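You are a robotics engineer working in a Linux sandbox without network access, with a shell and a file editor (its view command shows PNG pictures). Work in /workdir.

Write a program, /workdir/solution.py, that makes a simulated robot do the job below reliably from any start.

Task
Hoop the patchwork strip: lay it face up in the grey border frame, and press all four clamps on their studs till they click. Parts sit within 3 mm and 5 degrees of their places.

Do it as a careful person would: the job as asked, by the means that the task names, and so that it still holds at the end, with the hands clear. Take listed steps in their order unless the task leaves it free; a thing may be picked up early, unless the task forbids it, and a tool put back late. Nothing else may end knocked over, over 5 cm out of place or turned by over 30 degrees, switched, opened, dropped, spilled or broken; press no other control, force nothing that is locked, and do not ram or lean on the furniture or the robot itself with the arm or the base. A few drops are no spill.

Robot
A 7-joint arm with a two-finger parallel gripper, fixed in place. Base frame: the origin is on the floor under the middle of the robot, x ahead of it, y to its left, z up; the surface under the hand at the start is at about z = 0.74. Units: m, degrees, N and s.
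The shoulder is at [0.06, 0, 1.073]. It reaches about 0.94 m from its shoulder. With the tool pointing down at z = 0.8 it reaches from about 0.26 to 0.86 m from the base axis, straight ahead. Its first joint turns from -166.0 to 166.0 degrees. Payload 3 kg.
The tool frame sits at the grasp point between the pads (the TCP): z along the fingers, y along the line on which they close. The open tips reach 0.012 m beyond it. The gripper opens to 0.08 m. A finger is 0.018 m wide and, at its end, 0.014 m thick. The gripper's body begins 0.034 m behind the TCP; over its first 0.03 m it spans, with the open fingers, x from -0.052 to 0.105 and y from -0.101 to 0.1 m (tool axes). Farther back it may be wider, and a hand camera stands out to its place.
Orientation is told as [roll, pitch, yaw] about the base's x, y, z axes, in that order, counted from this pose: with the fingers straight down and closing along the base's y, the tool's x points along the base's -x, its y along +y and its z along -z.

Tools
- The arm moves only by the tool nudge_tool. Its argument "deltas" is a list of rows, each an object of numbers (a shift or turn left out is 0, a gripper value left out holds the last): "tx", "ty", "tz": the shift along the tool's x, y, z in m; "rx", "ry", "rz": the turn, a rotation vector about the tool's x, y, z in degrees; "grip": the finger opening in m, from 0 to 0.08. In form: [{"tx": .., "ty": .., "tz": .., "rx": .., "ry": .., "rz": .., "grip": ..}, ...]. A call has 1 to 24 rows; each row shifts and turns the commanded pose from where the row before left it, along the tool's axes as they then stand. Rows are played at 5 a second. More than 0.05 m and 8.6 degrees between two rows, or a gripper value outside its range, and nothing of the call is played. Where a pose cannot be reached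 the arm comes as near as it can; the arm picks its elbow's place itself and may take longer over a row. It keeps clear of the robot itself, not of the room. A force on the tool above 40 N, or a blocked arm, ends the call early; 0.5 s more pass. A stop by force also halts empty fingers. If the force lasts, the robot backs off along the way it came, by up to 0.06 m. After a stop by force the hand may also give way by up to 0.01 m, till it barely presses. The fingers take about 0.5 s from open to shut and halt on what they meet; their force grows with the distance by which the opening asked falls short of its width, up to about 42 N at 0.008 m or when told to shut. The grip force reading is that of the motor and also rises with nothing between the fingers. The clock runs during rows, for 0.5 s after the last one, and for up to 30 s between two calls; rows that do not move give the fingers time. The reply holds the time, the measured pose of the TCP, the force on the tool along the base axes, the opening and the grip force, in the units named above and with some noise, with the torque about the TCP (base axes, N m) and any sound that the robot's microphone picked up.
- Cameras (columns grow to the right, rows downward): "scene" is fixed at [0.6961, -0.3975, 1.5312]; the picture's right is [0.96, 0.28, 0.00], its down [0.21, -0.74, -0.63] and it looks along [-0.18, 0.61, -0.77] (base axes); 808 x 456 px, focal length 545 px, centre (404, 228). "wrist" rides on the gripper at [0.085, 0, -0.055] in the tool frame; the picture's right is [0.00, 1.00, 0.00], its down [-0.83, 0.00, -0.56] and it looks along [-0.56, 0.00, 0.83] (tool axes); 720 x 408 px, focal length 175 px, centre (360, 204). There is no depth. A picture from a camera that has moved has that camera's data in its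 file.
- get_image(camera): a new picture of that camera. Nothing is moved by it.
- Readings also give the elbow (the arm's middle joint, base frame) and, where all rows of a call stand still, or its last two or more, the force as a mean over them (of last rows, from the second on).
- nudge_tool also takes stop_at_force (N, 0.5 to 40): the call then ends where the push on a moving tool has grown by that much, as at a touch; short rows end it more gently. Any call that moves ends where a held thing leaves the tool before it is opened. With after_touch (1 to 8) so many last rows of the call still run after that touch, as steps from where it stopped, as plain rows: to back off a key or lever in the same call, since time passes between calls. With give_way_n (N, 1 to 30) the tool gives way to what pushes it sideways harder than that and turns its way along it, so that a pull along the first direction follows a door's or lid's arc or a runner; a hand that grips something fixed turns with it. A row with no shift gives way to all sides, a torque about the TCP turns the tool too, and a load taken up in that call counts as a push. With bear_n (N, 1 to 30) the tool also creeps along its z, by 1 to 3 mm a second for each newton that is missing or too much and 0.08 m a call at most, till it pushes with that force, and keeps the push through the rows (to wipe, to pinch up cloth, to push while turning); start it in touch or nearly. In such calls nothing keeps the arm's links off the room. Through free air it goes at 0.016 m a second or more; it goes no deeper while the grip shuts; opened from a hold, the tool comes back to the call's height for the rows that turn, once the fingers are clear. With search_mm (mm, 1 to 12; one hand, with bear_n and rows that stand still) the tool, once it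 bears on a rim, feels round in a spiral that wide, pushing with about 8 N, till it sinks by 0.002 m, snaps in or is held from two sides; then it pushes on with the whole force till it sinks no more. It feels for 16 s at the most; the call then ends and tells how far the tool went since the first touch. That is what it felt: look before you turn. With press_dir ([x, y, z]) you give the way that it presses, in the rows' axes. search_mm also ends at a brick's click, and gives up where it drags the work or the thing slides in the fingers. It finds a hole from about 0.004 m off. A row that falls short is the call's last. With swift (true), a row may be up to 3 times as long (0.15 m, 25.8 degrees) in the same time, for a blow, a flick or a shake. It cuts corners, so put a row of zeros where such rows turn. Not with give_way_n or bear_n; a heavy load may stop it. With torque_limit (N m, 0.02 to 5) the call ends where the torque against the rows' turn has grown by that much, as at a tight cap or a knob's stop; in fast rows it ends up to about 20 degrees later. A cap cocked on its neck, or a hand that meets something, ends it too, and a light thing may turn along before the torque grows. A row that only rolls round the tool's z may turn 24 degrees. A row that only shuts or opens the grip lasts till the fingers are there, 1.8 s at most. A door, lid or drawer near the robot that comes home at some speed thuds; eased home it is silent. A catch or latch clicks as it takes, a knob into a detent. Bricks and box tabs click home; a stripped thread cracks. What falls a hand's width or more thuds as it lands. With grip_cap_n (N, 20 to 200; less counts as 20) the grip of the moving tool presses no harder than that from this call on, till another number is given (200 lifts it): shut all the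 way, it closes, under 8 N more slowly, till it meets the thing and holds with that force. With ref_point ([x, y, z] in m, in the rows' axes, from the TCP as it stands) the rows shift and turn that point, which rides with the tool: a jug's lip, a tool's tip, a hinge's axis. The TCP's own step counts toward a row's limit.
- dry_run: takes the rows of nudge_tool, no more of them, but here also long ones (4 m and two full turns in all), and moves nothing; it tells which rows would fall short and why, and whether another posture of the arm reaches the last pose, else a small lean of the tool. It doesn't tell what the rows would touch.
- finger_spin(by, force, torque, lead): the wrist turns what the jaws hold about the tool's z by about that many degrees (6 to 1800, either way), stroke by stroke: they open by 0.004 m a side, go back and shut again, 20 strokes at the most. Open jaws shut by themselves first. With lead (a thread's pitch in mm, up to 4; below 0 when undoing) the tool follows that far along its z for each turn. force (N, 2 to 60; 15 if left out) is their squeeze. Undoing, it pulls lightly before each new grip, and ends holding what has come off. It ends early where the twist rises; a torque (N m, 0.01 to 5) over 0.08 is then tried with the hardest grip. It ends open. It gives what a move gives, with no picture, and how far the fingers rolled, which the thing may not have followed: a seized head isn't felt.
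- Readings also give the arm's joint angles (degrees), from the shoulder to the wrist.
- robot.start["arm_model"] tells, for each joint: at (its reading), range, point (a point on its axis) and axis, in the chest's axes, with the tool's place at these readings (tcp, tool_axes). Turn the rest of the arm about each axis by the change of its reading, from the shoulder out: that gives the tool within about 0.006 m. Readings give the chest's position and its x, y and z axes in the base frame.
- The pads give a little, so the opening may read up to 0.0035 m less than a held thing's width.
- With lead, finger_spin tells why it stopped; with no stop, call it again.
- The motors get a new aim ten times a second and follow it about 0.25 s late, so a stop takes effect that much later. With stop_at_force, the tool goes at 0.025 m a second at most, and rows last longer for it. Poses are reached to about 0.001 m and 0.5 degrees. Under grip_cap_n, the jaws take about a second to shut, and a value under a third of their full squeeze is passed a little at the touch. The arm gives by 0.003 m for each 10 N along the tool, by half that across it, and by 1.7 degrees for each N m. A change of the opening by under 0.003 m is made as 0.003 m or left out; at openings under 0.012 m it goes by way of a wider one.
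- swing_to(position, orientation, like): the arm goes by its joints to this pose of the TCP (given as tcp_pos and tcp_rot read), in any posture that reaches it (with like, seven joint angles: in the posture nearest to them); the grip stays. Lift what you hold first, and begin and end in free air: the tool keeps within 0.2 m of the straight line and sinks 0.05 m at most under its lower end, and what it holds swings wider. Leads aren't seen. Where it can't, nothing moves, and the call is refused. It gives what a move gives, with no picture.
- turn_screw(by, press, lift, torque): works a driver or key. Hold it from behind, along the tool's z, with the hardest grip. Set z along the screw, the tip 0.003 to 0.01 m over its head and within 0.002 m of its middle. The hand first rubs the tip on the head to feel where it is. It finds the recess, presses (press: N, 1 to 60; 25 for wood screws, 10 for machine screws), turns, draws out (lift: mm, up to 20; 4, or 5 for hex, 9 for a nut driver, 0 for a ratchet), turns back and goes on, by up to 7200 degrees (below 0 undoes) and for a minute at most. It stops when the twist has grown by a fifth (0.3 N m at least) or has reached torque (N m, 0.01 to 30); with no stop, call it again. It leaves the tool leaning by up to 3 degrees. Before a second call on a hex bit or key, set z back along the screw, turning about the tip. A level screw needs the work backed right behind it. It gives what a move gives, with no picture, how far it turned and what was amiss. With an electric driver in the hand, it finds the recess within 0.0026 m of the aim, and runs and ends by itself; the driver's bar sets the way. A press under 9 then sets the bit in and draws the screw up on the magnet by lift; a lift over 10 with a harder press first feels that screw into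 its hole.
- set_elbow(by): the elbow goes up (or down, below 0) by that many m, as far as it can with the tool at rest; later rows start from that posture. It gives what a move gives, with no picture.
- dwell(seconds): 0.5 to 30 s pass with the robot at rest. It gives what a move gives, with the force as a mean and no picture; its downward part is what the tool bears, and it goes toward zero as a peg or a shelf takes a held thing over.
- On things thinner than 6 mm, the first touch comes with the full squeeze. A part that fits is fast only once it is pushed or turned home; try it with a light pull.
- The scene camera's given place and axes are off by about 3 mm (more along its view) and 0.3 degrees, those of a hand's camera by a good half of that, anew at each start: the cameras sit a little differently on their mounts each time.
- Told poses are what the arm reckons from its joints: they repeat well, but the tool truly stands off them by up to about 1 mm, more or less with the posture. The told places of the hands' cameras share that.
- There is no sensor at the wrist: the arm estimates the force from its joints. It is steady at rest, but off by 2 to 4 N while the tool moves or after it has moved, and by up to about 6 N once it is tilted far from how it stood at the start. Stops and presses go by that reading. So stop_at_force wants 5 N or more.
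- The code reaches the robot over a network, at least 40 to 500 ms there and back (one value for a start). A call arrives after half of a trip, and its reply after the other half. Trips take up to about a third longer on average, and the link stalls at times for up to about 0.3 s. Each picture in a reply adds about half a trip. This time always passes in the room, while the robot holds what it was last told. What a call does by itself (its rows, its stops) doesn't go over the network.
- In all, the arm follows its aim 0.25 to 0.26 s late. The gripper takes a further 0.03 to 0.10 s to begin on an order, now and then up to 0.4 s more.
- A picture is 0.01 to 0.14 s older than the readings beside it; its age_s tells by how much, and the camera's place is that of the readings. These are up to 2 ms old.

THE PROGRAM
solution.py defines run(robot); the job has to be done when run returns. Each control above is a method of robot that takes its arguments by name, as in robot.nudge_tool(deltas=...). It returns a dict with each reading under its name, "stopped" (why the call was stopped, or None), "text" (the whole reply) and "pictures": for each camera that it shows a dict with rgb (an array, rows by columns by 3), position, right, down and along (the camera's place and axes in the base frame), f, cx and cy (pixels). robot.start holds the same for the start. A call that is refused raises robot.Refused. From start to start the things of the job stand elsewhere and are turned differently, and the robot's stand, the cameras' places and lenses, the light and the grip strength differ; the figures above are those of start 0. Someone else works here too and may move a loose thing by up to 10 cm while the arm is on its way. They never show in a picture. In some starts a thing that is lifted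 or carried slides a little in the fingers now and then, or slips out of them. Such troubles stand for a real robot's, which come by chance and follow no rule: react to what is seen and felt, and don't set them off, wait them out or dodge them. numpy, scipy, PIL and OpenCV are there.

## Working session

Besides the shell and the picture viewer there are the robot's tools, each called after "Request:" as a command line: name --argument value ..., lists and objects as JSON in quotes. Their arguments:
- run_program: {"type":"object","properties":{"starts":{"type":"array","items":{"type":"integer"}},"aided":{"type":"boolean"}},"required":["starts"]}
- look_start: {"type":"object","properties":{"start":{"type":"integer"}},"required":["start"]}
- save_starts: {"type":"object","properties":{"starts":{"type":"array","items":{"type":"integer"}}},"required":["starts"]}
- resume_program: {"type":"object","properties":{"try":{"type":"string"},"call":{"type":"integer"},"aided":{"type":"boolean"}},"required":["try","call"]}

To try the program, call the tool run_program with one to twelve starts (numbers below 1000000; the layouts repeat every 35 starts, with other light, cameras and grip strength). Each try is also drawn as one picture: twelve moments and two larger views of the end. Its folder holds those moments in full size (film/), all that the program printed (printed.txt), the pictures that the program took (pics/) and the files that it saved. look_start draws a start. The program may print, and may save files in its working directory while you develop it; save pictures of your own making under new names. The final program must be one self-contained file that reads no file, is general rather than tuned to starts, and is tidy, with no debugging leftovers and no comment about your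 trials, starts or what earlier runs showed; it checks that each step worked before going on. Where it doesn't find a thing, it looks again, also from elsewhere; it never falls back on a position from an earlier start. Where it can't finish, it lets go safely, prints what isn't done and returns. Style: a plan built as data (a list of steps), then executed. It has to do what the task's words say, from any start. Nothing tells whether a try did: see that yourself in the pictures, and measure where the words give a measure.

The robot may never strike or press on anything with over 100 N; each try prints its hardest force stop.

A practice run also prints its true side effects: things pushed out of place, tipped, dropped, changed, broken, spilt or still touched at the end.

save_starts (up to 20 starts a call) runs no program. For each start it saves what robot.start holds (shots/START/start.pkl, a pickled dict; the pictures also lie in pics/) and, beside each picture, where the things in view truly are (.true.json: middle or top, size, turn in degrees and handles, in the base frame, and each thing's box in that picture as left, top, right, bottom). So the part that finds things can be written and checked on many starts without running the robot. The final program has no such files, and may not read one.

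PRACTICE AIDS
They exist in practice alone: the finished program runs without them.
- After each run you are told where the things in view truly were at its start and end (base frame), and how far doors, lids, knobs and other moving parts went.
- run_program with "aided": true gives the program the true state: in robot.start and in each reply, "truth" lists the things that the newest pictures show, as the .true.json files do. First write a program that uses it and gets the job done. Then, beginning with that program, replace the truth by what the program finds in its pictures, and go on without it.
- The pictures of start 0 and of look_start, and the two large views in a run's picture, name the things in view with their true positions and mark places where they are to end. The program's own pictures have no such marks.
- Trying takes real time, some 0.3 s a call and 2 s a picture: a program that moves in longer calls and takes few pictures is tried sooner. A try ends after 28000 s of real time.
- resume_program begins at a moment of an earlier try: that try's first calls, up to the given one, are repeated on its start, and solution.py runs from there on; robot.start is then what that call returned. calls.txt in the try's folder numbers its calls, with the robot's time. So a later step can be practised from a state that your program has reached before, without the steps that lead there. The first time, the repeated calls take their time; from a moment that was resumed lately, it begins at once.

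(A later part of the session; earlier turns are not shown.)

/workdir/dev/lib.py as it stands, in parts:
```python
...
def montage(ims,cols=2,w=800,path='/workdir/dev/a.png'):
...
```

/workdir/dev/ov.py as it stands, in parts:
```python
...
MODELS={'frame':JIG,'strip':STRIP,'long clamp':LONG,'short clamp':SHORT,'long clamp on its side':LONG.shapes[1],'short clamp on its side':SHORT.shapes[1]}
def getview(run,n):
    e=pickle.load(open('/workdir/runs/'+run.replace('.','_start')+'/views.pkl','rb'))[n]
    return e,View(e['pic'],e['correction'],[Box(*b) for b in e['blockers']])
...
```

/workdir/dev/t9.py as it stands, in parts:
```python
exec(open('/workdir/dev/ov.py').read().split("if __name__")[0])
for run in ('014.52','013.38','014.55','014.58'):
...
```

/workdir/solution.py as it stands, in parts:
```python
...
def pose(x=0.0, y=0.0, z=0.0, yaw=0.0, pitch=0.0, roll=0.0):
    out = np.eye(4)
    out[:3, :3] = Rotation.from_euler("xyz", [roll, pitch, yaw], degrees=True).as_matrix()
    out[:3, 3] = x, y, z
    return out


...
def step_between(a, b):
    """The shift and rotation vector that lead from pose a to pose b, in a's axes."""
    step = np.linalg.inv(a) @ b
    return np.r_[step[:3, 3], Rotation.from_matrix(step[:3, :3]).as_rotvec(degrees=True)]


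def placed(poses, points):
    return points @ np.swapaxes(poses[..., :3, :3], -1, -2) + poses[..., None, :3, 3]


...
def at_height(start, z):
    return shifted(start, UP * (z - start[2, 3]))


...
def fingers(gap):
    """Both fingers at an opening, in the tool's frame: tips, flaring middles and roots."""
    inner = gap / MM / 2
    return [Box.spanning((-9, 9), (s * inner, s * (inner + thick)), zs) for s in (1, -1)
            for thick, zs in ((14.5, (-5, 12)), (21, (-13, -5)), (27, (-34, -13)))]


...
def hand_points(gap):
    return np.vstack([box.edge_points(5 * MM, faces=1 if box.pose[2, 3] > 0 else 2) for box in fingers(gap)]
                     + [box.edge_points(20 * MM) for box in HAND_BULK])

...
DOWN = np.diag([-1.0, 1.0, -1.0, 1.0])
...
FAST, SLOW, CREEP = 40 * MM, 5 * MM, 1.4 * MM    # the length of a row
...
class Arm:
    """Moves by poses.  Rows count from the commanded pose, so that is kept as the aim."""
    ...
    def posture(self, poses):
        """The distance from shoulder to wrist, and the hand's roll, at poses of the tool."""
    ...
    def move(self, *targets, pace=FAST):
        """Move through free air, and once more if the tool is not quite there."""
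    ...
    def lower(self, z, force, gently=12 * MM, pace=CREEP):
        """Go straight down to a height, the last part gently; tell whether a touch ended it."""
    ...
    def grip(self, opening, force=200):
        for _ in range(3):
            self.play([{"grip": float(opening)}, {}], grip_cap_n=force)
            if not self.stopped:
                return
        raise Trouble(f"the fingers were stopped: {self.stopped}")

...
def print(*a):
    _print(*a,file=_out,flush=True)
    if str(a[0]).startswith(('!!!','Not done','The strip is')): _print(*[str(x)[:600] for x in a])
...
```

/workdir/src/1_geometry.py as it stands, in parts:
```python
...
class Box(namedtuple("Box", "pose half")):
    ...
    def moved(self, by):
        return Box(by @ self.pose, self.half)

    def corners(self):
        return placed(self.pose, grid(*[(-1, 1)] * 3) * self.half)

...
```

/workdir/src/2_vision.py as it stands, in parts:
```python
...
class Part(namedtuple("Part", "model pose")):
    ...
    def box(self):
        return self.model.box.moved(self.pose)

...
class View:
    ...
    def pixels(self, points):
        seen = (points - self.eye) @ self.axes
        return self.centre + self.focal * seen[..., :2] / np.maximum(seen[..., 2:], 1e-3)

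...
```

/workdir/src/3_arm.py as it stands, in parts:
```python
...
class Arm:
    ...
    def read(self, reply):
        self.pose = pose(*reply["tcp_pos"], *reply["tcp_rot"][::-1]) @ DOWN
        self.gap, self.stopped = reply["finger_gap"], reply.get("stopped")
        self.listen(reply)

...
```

```bash
cd /workdir && awk '/right short clamp/,/did not click/' runs/020_start38/log.txt | grep -v 'search [ls]' | grep -v judged | cut -c1-230 | sed -n 8,72p; cat dev/ov.py dev/lib.py
```

```text
298.0 approach/travel/move/follow n3  [0.6955, -0.0998, 0.8088] [0.0, 0.0, 159.2] e[-0.1, -0.3, -0.9]/0.2 F[1.0, -0.2, 1.0] g0.0344/0.0 
303.2 bring/pick/lower/follow n21 [8] [0.6954, -0.0999, 0.7538] [0.0, 0.0, 159.2] e[-0.2, -0.4, -0.9]/0.2 F[1.3, -0.1, 1.1] g0.0344/0.1 
304.7 clamp/bring/pick/grip n2 [60] [0.6954, -0.0999, 0.7538] [0.0, 0.0, 159.2] e[-0.2, -0.4, -0.9]/0.2 F[1.3, -0.1, 1.2] g0.021/46.2 
306.9 pick/rise/move/follow n6  [0.6953, -0.0996, 0.7914] [0.0, 0.0, 159.2] e[-0.3, -0.1, -0.8]/0.2 F[0.3, -0.8, 0.5] g0.021/45.8 
   pic31 clamp/bring/pick/measure_held short clamp (694.7,-99.5,784.0) y158.8 t0.4 sup 1.00 moved [0.7, 0.1, -0.3, -0.1, -0.5, -0.4]
309.6 clamp/bring/move/follow n5  [0.6323, -0.0237, 0.7919] [0.0, 0.4, 175.0] e[-0.0, -0.1, -0.5]/0.3 F[1.2, -0.4, -0.1] g0.021/46.3 
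311.2 clamp/bring/grip n2 [200] [0.6324, -0.0239, 0.7919] [0.0, 0.4, 175.0] e[0.1, -0.3, -0.5]/0.3 F[1.3, -0.5, 0.0] g0.034/0.1 
!!!!! 311.2 INJECTED drop of short clamp at (110.5,20.6,33.9) y85.3 t0.4
press on the right short clamp: INJECTED drop of short clamp at (110.5,20.6,33.9) y85.3 t0.4
312.6 recover/release/grip n2 [200] [0.6324, -0.0239, 0.7919] [0.0, 0.4, 175.0] e[0.1, -0.3, -0.5]/0.3 F[1.2, -0.5, 0.0] g0.03/0.0 
315.0 release/rise/move/follow n7  [0.6327, -0.0236, 0.8365] [0.0, 0.4, 175.0] e[0.4, 0.0, -0.9]/0.3 F[0.3, 0.4, -0.2] g0.03/0.0 
   grasp c4.4 room4.5 off-6 z8.5 lean0 sl0 w22/34 stretch 0.499
316.7 approach/travel/move/follow n3  [0.6377, -0.025, 0.8258] [-0.4, 0.1, 174.4] e[-0.1, -0.5, -0.7]/0.5 F[1.4, -0.5, 0.1] g0.03/0.1 
318.2 clamp/bring/approach/grip n2 [200] [0.6377, -0.0249, 0.8258] [-0.1, -0.3, 174.4] e[-0.1, -0.4, -0.7]/0.4 F[1.5, -1.0, 0.5] g0.034/0.0 
   MEASURED short clamp (148.8,21.2,-11.2) y-106.1 t0.1
   grasp c1.0 room4.7 off0 z3.0 lean0 sl0 w42/54 stretch 0.500
323.6 approach/travel/move/follow n15  [0.6332, -0.0618, 0.8092] [0.1, 0.0, 73.5] e[0.4, 0.5, -0.6]/0.2 F[2.4, -0.1, 0.0] g0.034/0.0 
325.1 clamp/bring/approach/grip n2 [200] [0.6332, -0.0618, 0.8091] [0.1, 0.0, 73.5] e[0.4, 0.5, -0.7]/0.2 F[2.5, -0.1, -0.1] g0.054/0.1 
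   MEASURED short clamp (148.8,20.8,-11.2) y-106.3 t0.0
   grasp c1.0 room4.5 off0 z3.0 lean0 sl0 w42/54 stretch 0.500
327.7 approach/travel/move/follow n3  [0.6322, -0.0624, 0.8092] [0.1, 0.0, 73.5] e[-0.2, -0.2, -0.6]/0.2 F[2.5, -0.1, -0.1] g0.054/0.1 
333.1 bring/pick/lower/follow n22 [8] [0.6328, -0.0626, 0.7538] [0.1, 0.0, 73.1] e[0.4, -0.4, -1.0]/0.3 F[0.8, -0.7, 0.1] g0.054/0.0 
334.7 clamp/bring/pick/grip n2 [60] [0.6328, -0.0626, 0.754] [0.1, 0.0, 73.1] e[0.4, -0.4, -0.8]/0.3 F[0.7, -0.5, 0.1] g0.0416/45.7 
336.9 pick/rise/move/follow n6  [0.6328, -0.0625, 0.7918] [0.1, 0.0, 73.1] e[0.4, -0.3, -0.4]/0.3 F[0.1, 0.7, 0.5] g0.0416/45.9 
   pic34 clamp/bring/pick/measure_held short clamp (632.4,-61.5,783.7) y163.3 t0.3 sup 1.00 moved [0.6, -0.6, -0.9, 0.1, 0.3, 0.2]
339.8 line_up/travel/move/follow n5  [0.6133, -0.0013, 0.7928] [0.2, -0.2, 89.5] e[0.0, 0.3, -0.3]/0.2 F[0.5, 0.2, -0.6] g0.0416/45.5 
   pic35 clamp/bring/line_up/measure_held short clamp (612.9,-0.5,784.6) y179.8 t0.1 sup 0.98 moved [0.3, 0.1, -0.1, 0.2, 0.3, 0.3]
   pic35 clamp/bring/line_up/measure_frame frame (613.1,85.5,758.0) y-90.0 t0.0 sup 1.00 moved [1.2, 0.7, -0.0, 0.0, 0.0, 0.3]
342.4 bring/line_up/move/follow n4  [0.6139, -0.0022, 0.7849] [0.1, -0.1, 89.5] e[0.4, 0.1, -0.3]/0.3 F[2.1, 0.1, 1.1] g0.0416/46.1 
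345.6 clamp/set_on_studs/lower/follow n21 [16] [0.6144, -0.002, 0.7803] [0.1, -0.2, 89.5] e[0.9, 0.3, 19.1]/0.3 F[0.9, -0.2, 1.2] g0.0416/46.4 TOUCH11
348.3 set_on_studs/feel_for_fit/bear/follow n6 [12, 4] [0.6143, -0.0009, 0.779] [0.5, -0.3, 89.5] e[0.8, 1.4, -1.3]/0.3 F[-1.7, 0.8, -1.1] g0.0416/45.9 the tool went since the first touch: [0.0, 0.0012, -0.0015] | stopped in row 6
350.0 set_on_studs/rise/move/follow n4  [0.615, -0.0011, 0.7894] [0.3, -0.2, 89.5] e[0.7, -0.2, 0.4]/0.2 F[0.6, 1.2, -1.5] g0.0416/46.4 
351.6 line_up/travel/move/follow n3  [0.6142, -0.0022, 0.7938] [0.3, -0.2, 89.5] e[0.7, 0.1, 0.6]/0.2 F[0.7, 0.9, -1.2] g0.0416/46.1 
   pic36 clamp/set_on_studs/line_up/measure_held short clamp (613.8,-1.2,785.6) y179.8 t0.0 sup 0.98 moved [0.3, -0.2, 0.0, -0.1, 0.3, 0.3]
   pic36 clamp/set_on_studs/line_up/measure_frame frame (613.3,85.4,758.0) y-89.9 t0.0 sup 0.88 moved [1.3, 0.9, -0.0, 0.0, 0.0, 0.4]
354.2 set_on_studs/line_up/move/follow n4  [0.6145, -0.0024, 0.7854] [0.3, -0.2, 89.9] e[0.6, 0.3, 0.2]/0.1 F[-0.4, 0.5, 0.0] g0.0416/45.7 
357.7 clamp/set_on_studs/lower/follow n21 [16] [0.6151, -0.003, 0.7804] [0.3, -0.3, 89.9] e[1.2, -0.3, 19.2]/0.1 F[0.8, -0.9, 1.6] g0.0416/46.2 TOUCH12
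362.8 set_on_studs/feel_for_fit/bear/follow n6 [12, 4] [0.6142, 0.0004, 0.7723] [0.1, 0.1, 89.9] e[0.3, 3.1, -8.1]/0.4 F[0.0, -1.0, 0.2] g0.0416/45.4 the tool went since the first touch: [-0.001, 0.0034, -0.0079] | stopped in row 
366.1 set_on_studs/press/lower/follow n22 [33] [0.6144, 0.0002, 0.7723] [0.1, 0.1, 89.9] e[0.2, -0.2, 28.6]/0.0 F[-2.0, -0.2, 5.0] g0.0416/46.4 TOUCH12
368.6 clamp/set_on_studs/release/grip n2 [200] [0.6143, 0.0003, 0.7722] [0.1, 0.1, 89.9] e[0.1, -0.1, -0.1]/0.0 F[0.5, -0.1, 0.4] g0.0504/0.0 
370.9 release/rise/move/follow n7  [0.6138, 0.0002, 0.8168] [0.1, 0.1, 89.9] e[-0.4, -0.2, -0.5]/0.0 F[0.7, -0.2, 0.2] g0.0504/0.0 
374.7 inspect/travel/move/follow n14  [0.6139, -0.0017, 0.8299] [-0.1, 0.0, 0.0] e[0.4, -0.1, -0.1]/0.2 F[0.6, -0.3, -0.6] g0.0504/0.1 
   pic37 clamp/inspect short clamp (614.1,0.8,764.5) y-0.2 t0.5 sup 0.99 moved [0.6, 2.4, -0.4, -0.5, -0.1, -0.3]
   pic37 clamp/inspect/measure_frame frame (613.0,87.3,758.0) y-89.9 t0.1 sup 0.95 moved [-0.6, 0.6, 0.0, 0.0, -0.1, 0.4]
   INSPECT short clamp [0.94, 0.47, -0.51, -0.48, -0.11, -0.26]
379.0 clamp/press/touch/grip n2 [20] [0.6139, -0.0017, 0.8299] [-0.1, 0.0, 0.0] e[0.4, -0.1, -0.1]/0.2 F[0.6, -0.3, -0.5] g0.0/17.7 
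380.6 touch/travel/move/follow n3  [0.614, 0.0015, 0.8035] [-0.1, 0.0, 0.0] e[0.1, -0.1, -0.0]/0.2 F[1.2, 0.3, 0.2] g0.0/16.9 
383.6 press/touch/lower/follow n16 [5] [0.614, 0.0012, 0.7844] [0.0, 0.0, 0.0] e[0.1, -0.4, 8.9]/0.2 F[1.3, 0.6, 1.7] g0.0/17.9 TOUCH11
387.0 press/press/lower/follow n22 [33] [0.6142, 0.0012, 0.7843] [0.0, 0.0, 0.0] e[0.3, -0.4, 28.5]/0.2 F[-0.8, 0.1, 6.7] g0.0/17.7 TOUCH12
389.0 press/rise/move/follow n5  [0.6138, 0.001, 0.8089] [-0.1, 0.0, 0.0] e[-0.1, -0.6, -0.4]/0.2 F[1.8, 0.6, -0.5] g0.0/17.5 
390.7 inspect/travel/move/follow n3  [0.6136, -0.0, 0.8295] [-0.1, 0.0, 0.0] e[0.4, -0.3, -0.5]/0.1 F[1.9, 0.6, 0.6] g0.0/17.2 
   pic38 clamp/inspect short clamp (613.9,0.4,764.6) y0.2 t0.7 sup 0.99 moved [0.7, 0.1, -0.5, -0.1, -0.7, 0.1]
   pic38 clamp/inspect/measure_frame frame (612.8,87.2,757.9) y-89.7 t0.1 sup 0.95 moved [-0.5, 0.3, -0.1, 0.0, -0.1, 0.6]
   INSPECT short clamp [0.68, 0.23, -0.33, -0.09, -0.71, -0.13]
392.8 clamp/press/touch/grip n2 [20] [0.6135, -0.0, 0.8294] [-0.1, 0.0, 0.0] e[0.3, -0.3, -0.6]/0.1 F[2.0, 0.5, 0.7] g0.0/17.9 
394.4 touch/travel/move/follow n3  [0.6124, 0.0003, 0.803] [-0.1, 0.0, 0.0] e[-0.3, -0.3, -0.6]/0.2 F[1.0, -0.6, 0.8] g0.0/17.9 
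397.2 press/touch/lower/follow n16 [5] [0.6129, 0.0008, 0.7844] [0.0, 0.0, 0.0] e[0.2, 0.2, 8.8]/0.2 F[1.2, -0.4, 0.7] g0.0/17.7 TOUCH9
399.8 press/press/lower/follow n14 [36] [0.6135, 0.001, 0.7845] [0.0, 0.1, 0.0] e[0.8, 0.4, 30.1]/0.2 F[-1.5, -0.4, 4.6] g0.0/17.5 TOUCH8
401.7 press/rise/move/follow n5  [0.6134, 0.001, 0.8079] [-0.1, 0.0, 0.0] e[0.7, 0.4, -1.6]/0.2 F[0.6, -0.1, 0.0] g0.0/17.4 
403.3 press/rise/move/follow n3  [0.6134, 0.0009, 0.8093] [-0.1, 0.0, 0.0] e[0.7, 0.3, -0.2]/0.2 F[0.7, -0.2, 0.1] g0.0/17.8 
404.9 inspect/travel/move/follow n3  [0.6137, 0.0006, 0.8295] [-0.1, 0.0, 0.0] e[0.5, 0.4, -0.4]/0.3 F[0.1, -0.9, 0.5] g0.0/17.6 
   pic39 clamp/inspect short clamp (614.0,0.6,764.6) y0.3 t0.5 sup 1.00 moved [0.8, 0.4, -0.3, 0.2, -0.4, -0.0]
   pic39 clamp/inspect/measure_frame frame (613.0,87.2,758.0) y-89.8 t0.0 sup 0.95 moved [-0.5, 0.5, -0.0, -0.0, -0.0, 0.5]
   INSPECT short clamp [0.71, 0.36, -0.33, 0.24, -0.39, 0.05]
407.1 clamp/press/touch/grip n2 [20] [0.6136, 0.0006, 0.8294] [-0.1, 0.0, 0.0] e[0.4, 0.4, -0.5]/0.3 F[0.1, -0.8, 0.5] g0.0/17.5 
exec(open('/workdir/dev/lib.py').read())
MODELS={'frame':JIG,'strip':STRIP,'long clamp':LONG,'short clamp':SHORT,'long clamp on its side':LONG.shapes[1],'short clamp on its side':SHORT.shapes[1]}
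def getview(run,n):
    e=pickle.load(open('/workdir/runs/'+run.replace('.','_start')+'/views.pkl','rb'))[n]
    return e,View(e['pic'],e['correction'],[Box(*b) for b in e['blockers']])
if __name__=='__main__':
    ims=[]
    for a in sys.argv[1:]:
        q=a.split(':'); e,v=getview(q[0],int(q[1]))
        if len(q)>2 and q[2]=='all':
            ims.append(overlay(e['pic'],v,[(MODELS[f[0]],f[3]) for f in e['fits']],2,crop=False))
        else:
            f=e['fits'][int(q[2]) if len(q)>2 else 0]; ims.append(overlay(e['pic'],v,[(MODELS[f[0]],f[3])],8))
    montage(ims,*((2,800) if 'all' in sys.argv[1] else (4,420)))
import sys,time,pickle,glob; sys.path.insert(0,'/workdir/dev')
for f in sorted(glob.glob('/workdir/src/[0-9]_*.py')): exec(compile(open(f).read(),f,'exec'))
np.set_printoptions(precision=3,suppress=True,linewidth=200)
def tool(l): return pose(*l['tcp_pos'],*l['tcp_rot'][::-1])@np.diag([-1.,1,-1,1])
def desc(T): return f'({T[0,3]*1e3:.1f},{T[1,3]*1e3:.1f},{T[2,3]*1e3:.1f}) yaw {yaw_of(T):.2f} tilt {tilt_of(T):.2f}'
def overlay(pic,v,items,k=3,crop=None):
    im=cv2.resize(pic['rgb'][...,::-1].copy(),None,fx=k,fy=k,interpolation=cv2.INTER_CUBIC)
    m=cv2.resize(v.clear,None,fx=k,fy=k,interpolation=cv2.INTER_NEAREST)==0
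    im[m]=im[m]*0.6+np.array([60,0,60])*0.4
    allp=[]
    for model,T in items:
        pts,n,f,h=v.edge_pixels(model,T,2)
        px=v.pixels(placed(T,pts)); allp.append(px)
        for p,q,hh in zip(px,f,h):
            cv2.circle(im,tuple(np.round((p+.5)*k-.5).astype(int)),1,(0,255,0) if np.linalg.norm(p-q)<.8 and hh>.05 else (0,0,255),-1)
    if crop is None and allp and len(np.vstack(allp)):
        a=np.vstack(allp); lo=np.maximum(a.min(0)-15,0)*k; hi=(a.max(0)+15)*k
        im=im[int(lo[1]):int(hi[1]),int(lo[0]):int(hi[0])]
    return im
def montage(ims,cols=2,w=800,path='/workdir/dev/a.png'):
    ims=[cv2.resize(i,None,fx=min(w/i.shape[1],0.7*w/i.shape[0]),fy=min(w/i.shape[1],0.7*w/i.shape[0]),interpolation=cv2.INTER_AREA) for i in ims]
    rows=[]
    for i in range(0,len(ims),cols):
        h=max(a.shape[0] for a in ims[i:i+cols]); r=np.zeros((h,w*cols,3),np.uint8)
        for j,a in enumerate(ims[i:i+cols]): r[:a.shape[0],j*w:j*w+a.shape[1]]=a
        rows.append(r)
    cv2.imwrite(path,np.vstack(rows))
```

```bash
cd /workdir && cat > dev/faces.py <<'E'
exec(open('/workdir/dev/ov.py').read().split("if __name__")[0])
ims=[]
for a in sys.argv[1:]:
    q=a.split(':'); e,v=getview(q[0],int(q[1]))
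    f=max([f for f in e['fits'] if 'clamp' in f[0]],key=lambda f:f[4]); m=MODELS[f[0]]
    px=v.pixels(m.box.moved(f[3]).corners()); lo=np.maximum(px.min(0)-8,0).astype(int); hi=(px.max(0)+8).astype(int)
    im=e['pic']['rgb'][lo[1]:hi[1],lo[0]:hi[0],::-1].copy(); k=400/max(im.shape[:2])
    im=cv2.resize(im,None,fx=k,fy=k,interpolation=cv2.INTER_CUBIC); cv2.putText(im,a,(3,14),0,.5,(255,255,255)); ims.append(im)
montage(ims,4,400)
E
python dev/faces.py 020.36:8 020.36:9 020.36:11 020.36:12 020.36:13 020.36:14 020.38:30 020.38:31 020.38:32 020.38:33 020.38:34 020.38:37
```

```text
(no output)
```

View /workdir/dev/a.png

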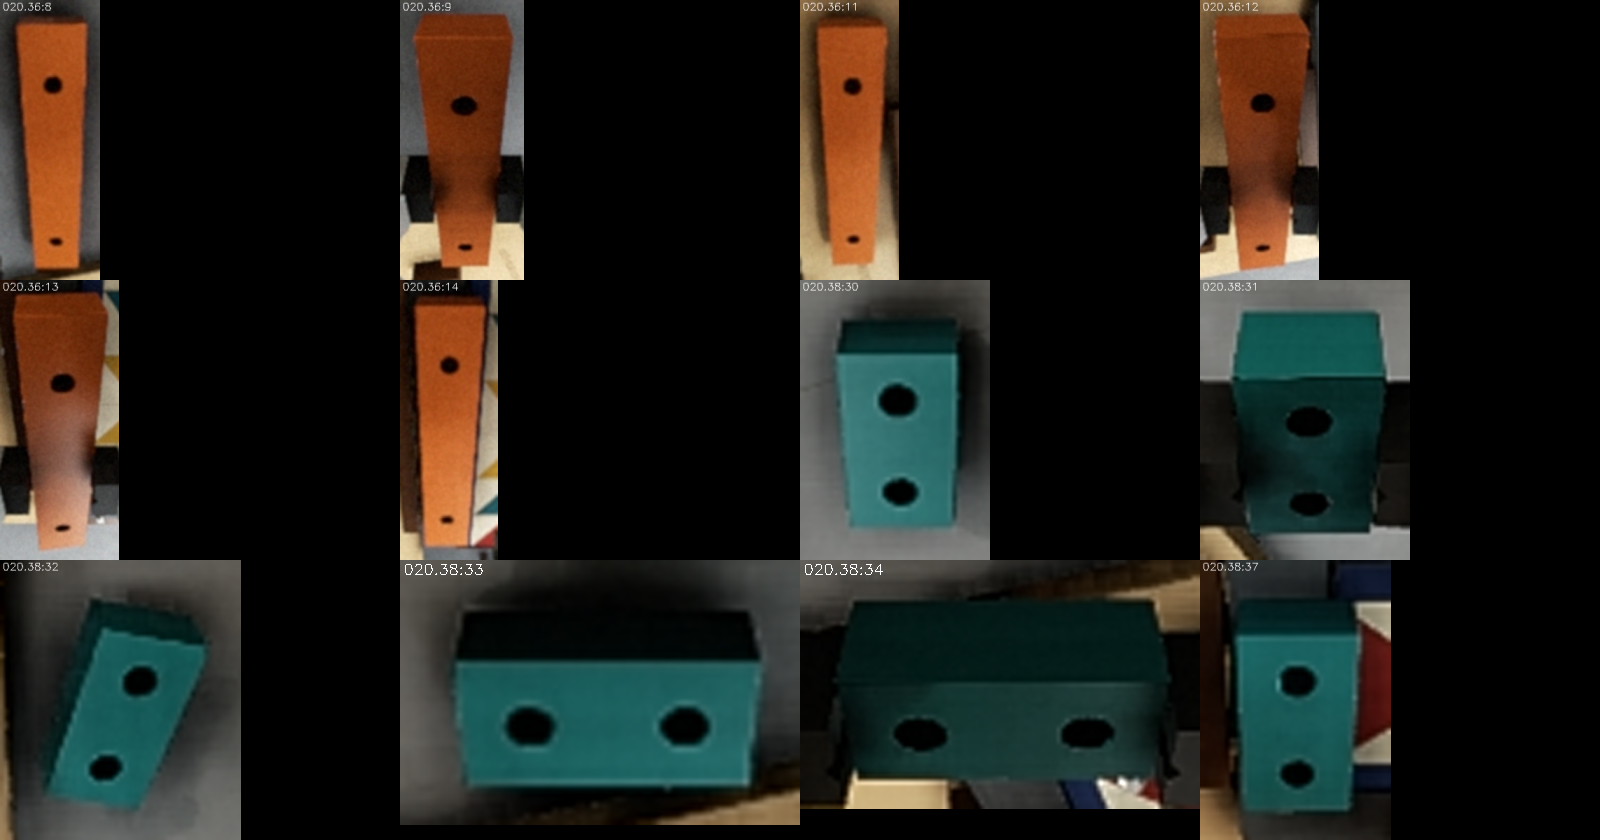

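```bash
cd /workdir && for f in runs/0{0,1}*/log.txt; do grep -H -B1 -A0 "^!!!!! .*left the tool" $f | grep -v '!!!!!' | cut -c1-150; done; awk '/topple/' runs/020_start43/log.txt | head -8 | cut -c1-200; grep MEASURED runs/020_start43/log.txt | sed -n 4,24p; grep -E "MEASURED|topple/move" runs/020_start41/log.txt | cut -c1-100
```

```text
runs/011_start1/log.txt-346.0 set_aside/travel/move/follow n12  [0.6261, 0.2603, 0.7977] [-5.6, -19.7, 85.9] e135.6/4.7 F[-0.4, 1.1, -0.6] g0.0/35.3 s
runs/012_start1/log.txt-104.8 line_up/travel/move/follow n5  [0.5797, 0.2872, 0.7921] [0.0, 0.5, 90.0] e[0.9, -0.6, -0.5]/0.1 F[0.3, 0.9, -1.3] g0.0/3
runs/013_start48/log.txt-86.3 pick/rise/move/follow n6  [0.5848, 0.0969, 0.7938] [0.3, 0.3, 28.2] e[0.2, -0.3, 0.4]/0.4 F[-0.4, -0.6, -0.8] g0.0/38.3 
runs/014_start50/log.txt-24.8 line_up/travel/move/follow n6  [0.6802, 0.2385, 0.7883] [0.0, -0.2, 90.3] e[18.0, -0.2, -0.4]/0.2 F[0.1, -0.3, 2.2] g0.0
runs/014_start52/log.txt-98.5 line_up/travel/move/follow n8  [0.5791, 0.1885, 0.7939] [-0.4, 0.3, 89.7] e[-0.1, 0.4, 0.5]/0.3 F[0.6, -0.4, -1.3] g0.0/
runs/014_start53/log.txt-27.3 line_up/travel/move/follow n6  [0.6405, -0.1138, 0.789] [0.1, -0.1, 90.1] e[27.5, -0.9, 0.4]/0.1 F[1.6, -1.9, -0.4] g0.0
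--
runs/014_start53/log.txt-165.4 pick/rise/move/follow n6  [0.8464, 0.0682, 0.7918] [-0.2, -0.1, 82.9] e[0.3, -1.3, -0.9]/0.2 F[2.2, -0.3, 0.7] g0.0/32.
runs/016_start62/log.txt-75.3 line_up/travel/move/follow n6  [0.6132, 0.1849, 0.7883] [0.4, 0.6, 90.0] e[-0.7, -0.7, -0.0]/0.4 F[0.4, -0.9, -1.5] g0.0
runs/018_start62/log.txt-73.2 pick/rise/move/follow n6  [0.7012, 0.2983, 0.7932] [-0.2, 39.5, 89.8] e[0.6, 0.2, 0.2]/0.4 F[2.0, 1.1, 0.4] g0.0508/0.0 
--
runs/018_start62/log.txt-103.2 pick/rise/move/follow n5  [0.7012, 0.2984, 0.7934] [0.5, 30.0, 90.2] e[0.4, 0.9, -0.8]/0.5 F[0.3, 0.5, 0.9] g0.0509/0.0
runs/019_start71/log.txt-59.9 pick/rise/move/follow n6  [0.6806, 0.0878, 0.7921] [0.0, 0.1, 72.9] e[0.5, -0.2, -1.5]/0.3 F[2.7, -0.8, -0.1] g0.0/30.7 
136.0 bring/set_aside/topple/grip n2 [20] [0.4532, 0.3117, 0.7974] [-0.2, -0.4, 89.8] e[0.3, -0.0, -0.3]/0.1 F[-2.5, 1.0, 1.0] g0.0/24.5 
137.3 topple/travel/move/follow n3  [0.4291, 0.3264, 0.7882] [0.1, 0.0, 89.8] e[0.9, -0.5, 0.2]/0.2 F[-1.7, 0.2, 2.2] g0.0/24.7 
139.3 set_aside/topple/move/follow n7  [0.4288, 0.3264, 0.7637] [0.1, -0.1, 89.8] e[0.4, -0.5, -0.3]/0.2 F[0.5, -1.3, 0.2] g0.0/24.2 
142.2 set_aside/topple/move/follow n12  [0.453, 0.3267, 0.7761] [0.1, -0.1, 89.8] e[0.6, -0.2, -0.9]/0.2 F[-1.8, -0.4, -0.6] g0.0/24.7 
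143.8 topple/rise/move/follow n5  [0.4528, 0.3261, 0.8017] [0.1, -0.1, 89.8] e[0.4, -0.8, -0.1]/0.2 F[-1.7, -0.7, -0.7] g0.0/24.7 
169.6 bring/set_aside/topple/grip n2 [20] [0.4538, 0.3264, 0.7988] [0.1, 0.1, 89.9] e[0.5, -0.3, -0.2]/0.4 F[-1.3, -0.5, -1.5] g0.0/24.8 
170.8 topple/travel/move/follow n3  [0.4789, 0.3265, 0.7877] [-0.2, -0.2, 90.0] e[0.7, -0.4, -0.3]/0.3 F[-1.1, -1.3, 2.3] g0.0/24.9 
172.8 set_aside/topple/move/follow n7  [0.4793, 0.3261, 0.7644] [-0.2, -0.2, 90.0] e[1.1, -0.8, 0.4]/0.3 F[-1.5, -0.2, 1.9] g0.0/24.6 
   MEASURED long clamp (178.4,-89.2,-11.3) y98.1 t0.1
   MEASURED long clamp on its side (34.3,-55.6,8.8) y-19.0 t5.9
   MEASURED long clamp on its side (-39.6,-144.3,-7.3) y180.0 t0.1
   MEASURED long clamp on its side (-40.1,-173.9,-7.4) y-0.0 t0.0
   MEASURED long clamp on its side (-39.9,-143.5,-7.5) y0.0 t0.1
   MEASURED long clamp on its side (-40.9,-145.6,-7.3) y-179.8 t0.1
   MEASURED long clamp on its side (-40.3,-175.2,-7.5) y-179.9 t0.0
   MEASURED long clamp on its side (-39.2,-174.9,-7.5) y-180.0 t0.0
   MEASURED long clamp on its side (-39.9,-175.2,-7.5) y-180.0 t0.1
   MEASURED long clamp on its side (-40.9,-174.4,-7.4) y-179.9 t0.1
   MEASURED long clamp on its side (-40.0,-173.2,-7.5) y0.1 t0.1
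   MEASURED long clamp on its side (-40.1,-144.7,-7.4) y0.1 t0.1
   MEASURED long clamp on its side (-40.6,-142.2,-7.3) y0.4 t0.1
   MEASURED long clamp on its side (-40.6,-144.2,-7.3) y-179.7 t0.2
   MEASURED long clamp on its side (-39.9,-174.3,-7.3) y179.9 t0.1
   MEASURED long clamp on its side (-40.3,-175.3,-7.4) y179.9 t0.0
   MEASURED long clamp on its side (-39.8,-175.1,-7.2) y179.8 t0.1
   MEASURED long clamp on its side (-39.5,-174.6,-7.6) y179.9 t0.0
   MEASURED long clamp on its side (-39.6,-174.0,-7.3) y-0.2 t0.1
   MEASURED long clamp on its side (-37.6,-146.8,-7.4) y-0.2 t0.1
   MEASURED long clamp on its side (-40.3,-144.6,-7.5) y180.0 t0.1
   MEASURED strip (0.0,140.1,8.7) y0.0 t0.1
   MEASURED long clamp (224.3,119.9,-11.7) y66.9 t0.1
   MEASURED long clamp (224.8,119.7,-11.3) y66.8 t0.1
   MEASURED long clamp (63.4,71.9,-2.2) y-3.6 t0.2
   MEASURED long clamp (39.9,-163.1,-11.5) y179.4 t0.1
   MEASURED long clamp (-191.6,117.2,-11.1) y42.0 t0.1
   MEASURED long clamp (-202.1,0.4,-11.1) y90.2 t0.1
   MEASURED long clamp (-66.9,-22.7,7.2) y-150.6 t0.0
   MEASURED long clamp (-200.2,-40.0,-11.1) y-90.7 t0.1
   MEASURED long clamp (40.4,-159.7,-11.4) y0.3 t0.0
   MEASURED short clamp (-89.6,-149.9,-11.1) y-66.6 t0.0
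   MEASURED short clamp (-85.2,-19.7,10.7) y-85.4 t22.7
   MEASURED short clamp (-41.0,-160.1,-11.2) y90.7 t0.0
   MEASURED short clamp (181.4,236.0,-11.3) y-142.3 t0.1
   MEASURED short clamp (155.0,46.8,-11.3) y-102.5 t0.1
   MEASURED short clamp (154.9,46.8,-11.1) y-102.6 t0.1
   MEASURED short clamp (86.4,1.7,6.7) y-90.2 t0.1
   MEASURED short clamp (86.1,1.9,6.7) y-89.9 t0.0
   MEASURED short clamp (86.1,1.3,6.7) y-89.4 t0.0
   MEASURED short clamp (85.8,1.6,6.7) y90.5 t0.1grep: runs/00*/log.txt: No such file or directory
```

```bash
cd /workdir && cat src/[0-9]_*.py > solution.py && cat >> solution.py <<'E'

def run(robot):
    arm=Arm(robot); arm.grip(0.02)
    for kind,angles in (('pitch',(30,40,45,50,55,60,-30,-40,-45,-50,-55,-60)),('roll',(25,35,45,-25,-35,-45))):
        for a in angles:
            t=pose(0.45,-0.03,0.87,yaw=90 if kind=='pitch' else 0)@pose(**{kind:a})@DOWN
            try:
                arm.move(t); arm.lower(0.742,6,gently=0.1,pace=2*CREEP)
                e=step_between(t,at_height(arm.pose,0.87))
                print(kind,a,'tcp height',round((arm.pose[2,3]-0.74)*1e3,1),'model',round(-placed(at_height(t,0),hand_points(0.02))[:,2].min()*1e3,1),'tips',round(-np.vstack([b.moved(at_height(t,0)).corners() for b in fingers(0.02)])[:,2].min()*1e3,1),np.round(e[3:],1),arm.posture(t))
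                arm.move(t)
            except Trouble as x: print(kind,a,x)
E
```

```text
(no output)
```

Request:
run_program --starts '[36]'

```text
start 36: the program ran to its end; ended at 238 s after 76 calls; force stops 3, the hardest at 40 N; side effects: none; picture: runs/021_start36/film.png
truly, at the start (base frame, m): patchwork strip middle [0.753, 0.287, 0.766], turned -90.0 degrees; long frame clamp middle [0.828, 0.287, 0.747], turned 82.0 degrees; long frame clamp middle [0.68, 0.088, 0.747], turned -107.0 degrees; short frame clamp middle [0.388, 0.324, 0.747], turned 147.0 degrees; short frame clamp middle [0.767, 0.071, 0.747], turned 42.0 degrees
truly, at the end (base frame, m): patchwork strip middle [0.753, 0.287, 0.766], turned -90.0 degrees; long frame clamp middle [0.828, 0.287, 0.747], turned 82.0 degrees; long frame clamp middle [0.68, 0.088, 0.747], turned -107.0 degrees; short frame clamp middle [0.388, 0.324, 0.747], turned 147.0 degrees; short frame clamp middle [0.767, 0.071, 0.747], turned 42.0 degrees; thumb nut middle [0.58, -0.043, 0.762], turned -90.0 degrees; number ring middle [0.632, -0.043, 0.76], turned -90.0 degrees; parts board middle [0.658, -0.043, 0.752], turned 0.0 degrees; tension spring middle [0.684, -0.043, 0.766], turned -90.0 degrees; tensioner block middle [0.648, -0.183, 0.788], turned -90.0 degrees; spring cup middle [0.736, -0.043, 0.76], turned -90.0 degrees; scrap tray middle [0.598, -0.333, 0.749], turned -90.0 degrees; rusty disc middle [0.758, -0.193, 0.742], turned -90.0 degrees; border frame middle [0.613, 0.287, 0.758], turned -90.0 degrees; spare disc holder middle [0.718, -0.323, 0.752], turned -90.0 degrees
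pitch 30 tcp height 15.5 model 14.9 tips 14.9 [ 0.  -0.1 -0. ] (np.float64(0.30968244671399264), np.float64(79.03574629239966))
pitch 40 tcp height 15.5 model 15.0 tips 15.0 [ 0.1 -0.1  0. ] (np.float64(0.31819773035992216), np.float64(74.58730420837963))
pitch 45 tcp height 15.6 model 14.8 tips 14.8 [-0.1 -0.1  0.1] (np.float64(0.3235237720839636), np.float64(72.58516807005316))
pitch 50 tcp height 15.3 model 18.0 tips 14.6 [0.  0.2 0.1] (np.float64(0.3295031476850916), np.float64(70.74777779532002))
pitch 55 tcp height 17.1 model 23.1 tips 14.3 [-0.  -0.2  0.2] (np.float64(0.3360837504238503), np.float64(69.08339838447853))
pitch 60 tcp height 23.0 model 28.0 tips 13.8 [-0.   0.   0.2] (np.float64(0.34320801964795317), np.float64(67.59746911683021))
pitch -30 tcp height 14.4 model 24.9 tips 14.9 [0.2 0.1 0.2] (np.float64(0.32556352010621176), np.float64(108.08307642268522))
pitch -40 tcp height 22.4 model 43.5 tips 15.0 [0.2 0.4 0.1] (np.float64(0.33854093512932104), np.float64(111.46199540909024))
pitch -45 tcp height 32.1 model 52.3 tips 14.8 [ 0.1 -0.   0.1] (np.float64(0.34584258498757786), np.float64(112.88404181263991))
pitch -50 tcp height 40.8 model 60.8 tips 14.6 [ 0.1  0.1 -0.1] (np.float64(0.3536029979653135), np.float64(114.12378565633415))
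pitch -55 tcp height 49.0 model 68.7 tips 14.3 [-0.   0.3  0.1] (np.float64(0.36175559271212193), np.float64(115.18024888583244))
pitch -60 tcp height 58.9 model 76.2 tips 13.8 [-0.1  0.1  0.1] (np.float64(0.3702316672070242), np.float64(116.05348200210241))
roll 25 tcp height 20.7 model 21.2 tips 21.2 [0.1 0.2 0.1] (np.float64(0.3200011562246608), np.float64(16.13798264639908))
roll 35 tcp height 24.2 model 30.1 tips 23.9 [ 0.1  0.1 -0.1] (np.float64(0.33176148986446696), np.float64(19.86014919979496))
roll 45 tcp height 41.0 model 47.4 tips 25.8 [0.  0.1 0.1] (np.float64(0.345842584987578), np.float64(22.88404181263988))
roll -25 tcp height 21.7 model 21.2 tips 21.2 [ 0.1  0.1 -0. ] (np.float64(0.3065644421837494), np.float64(-8.55240861303794))
roll -35 tcp height 24.8 model 30.1 tips 23.9 [-0.7 -0.   0.1] (np.float64(0.3135709107263874), np.float64(-13.25740532122714))
roll -45 tcp height 41.3 model 47.4 tips 25.8 [-0.2  0.1  0.2] (np.float64(0.3235237720839635), np.float64(-17.414831929946843))
```

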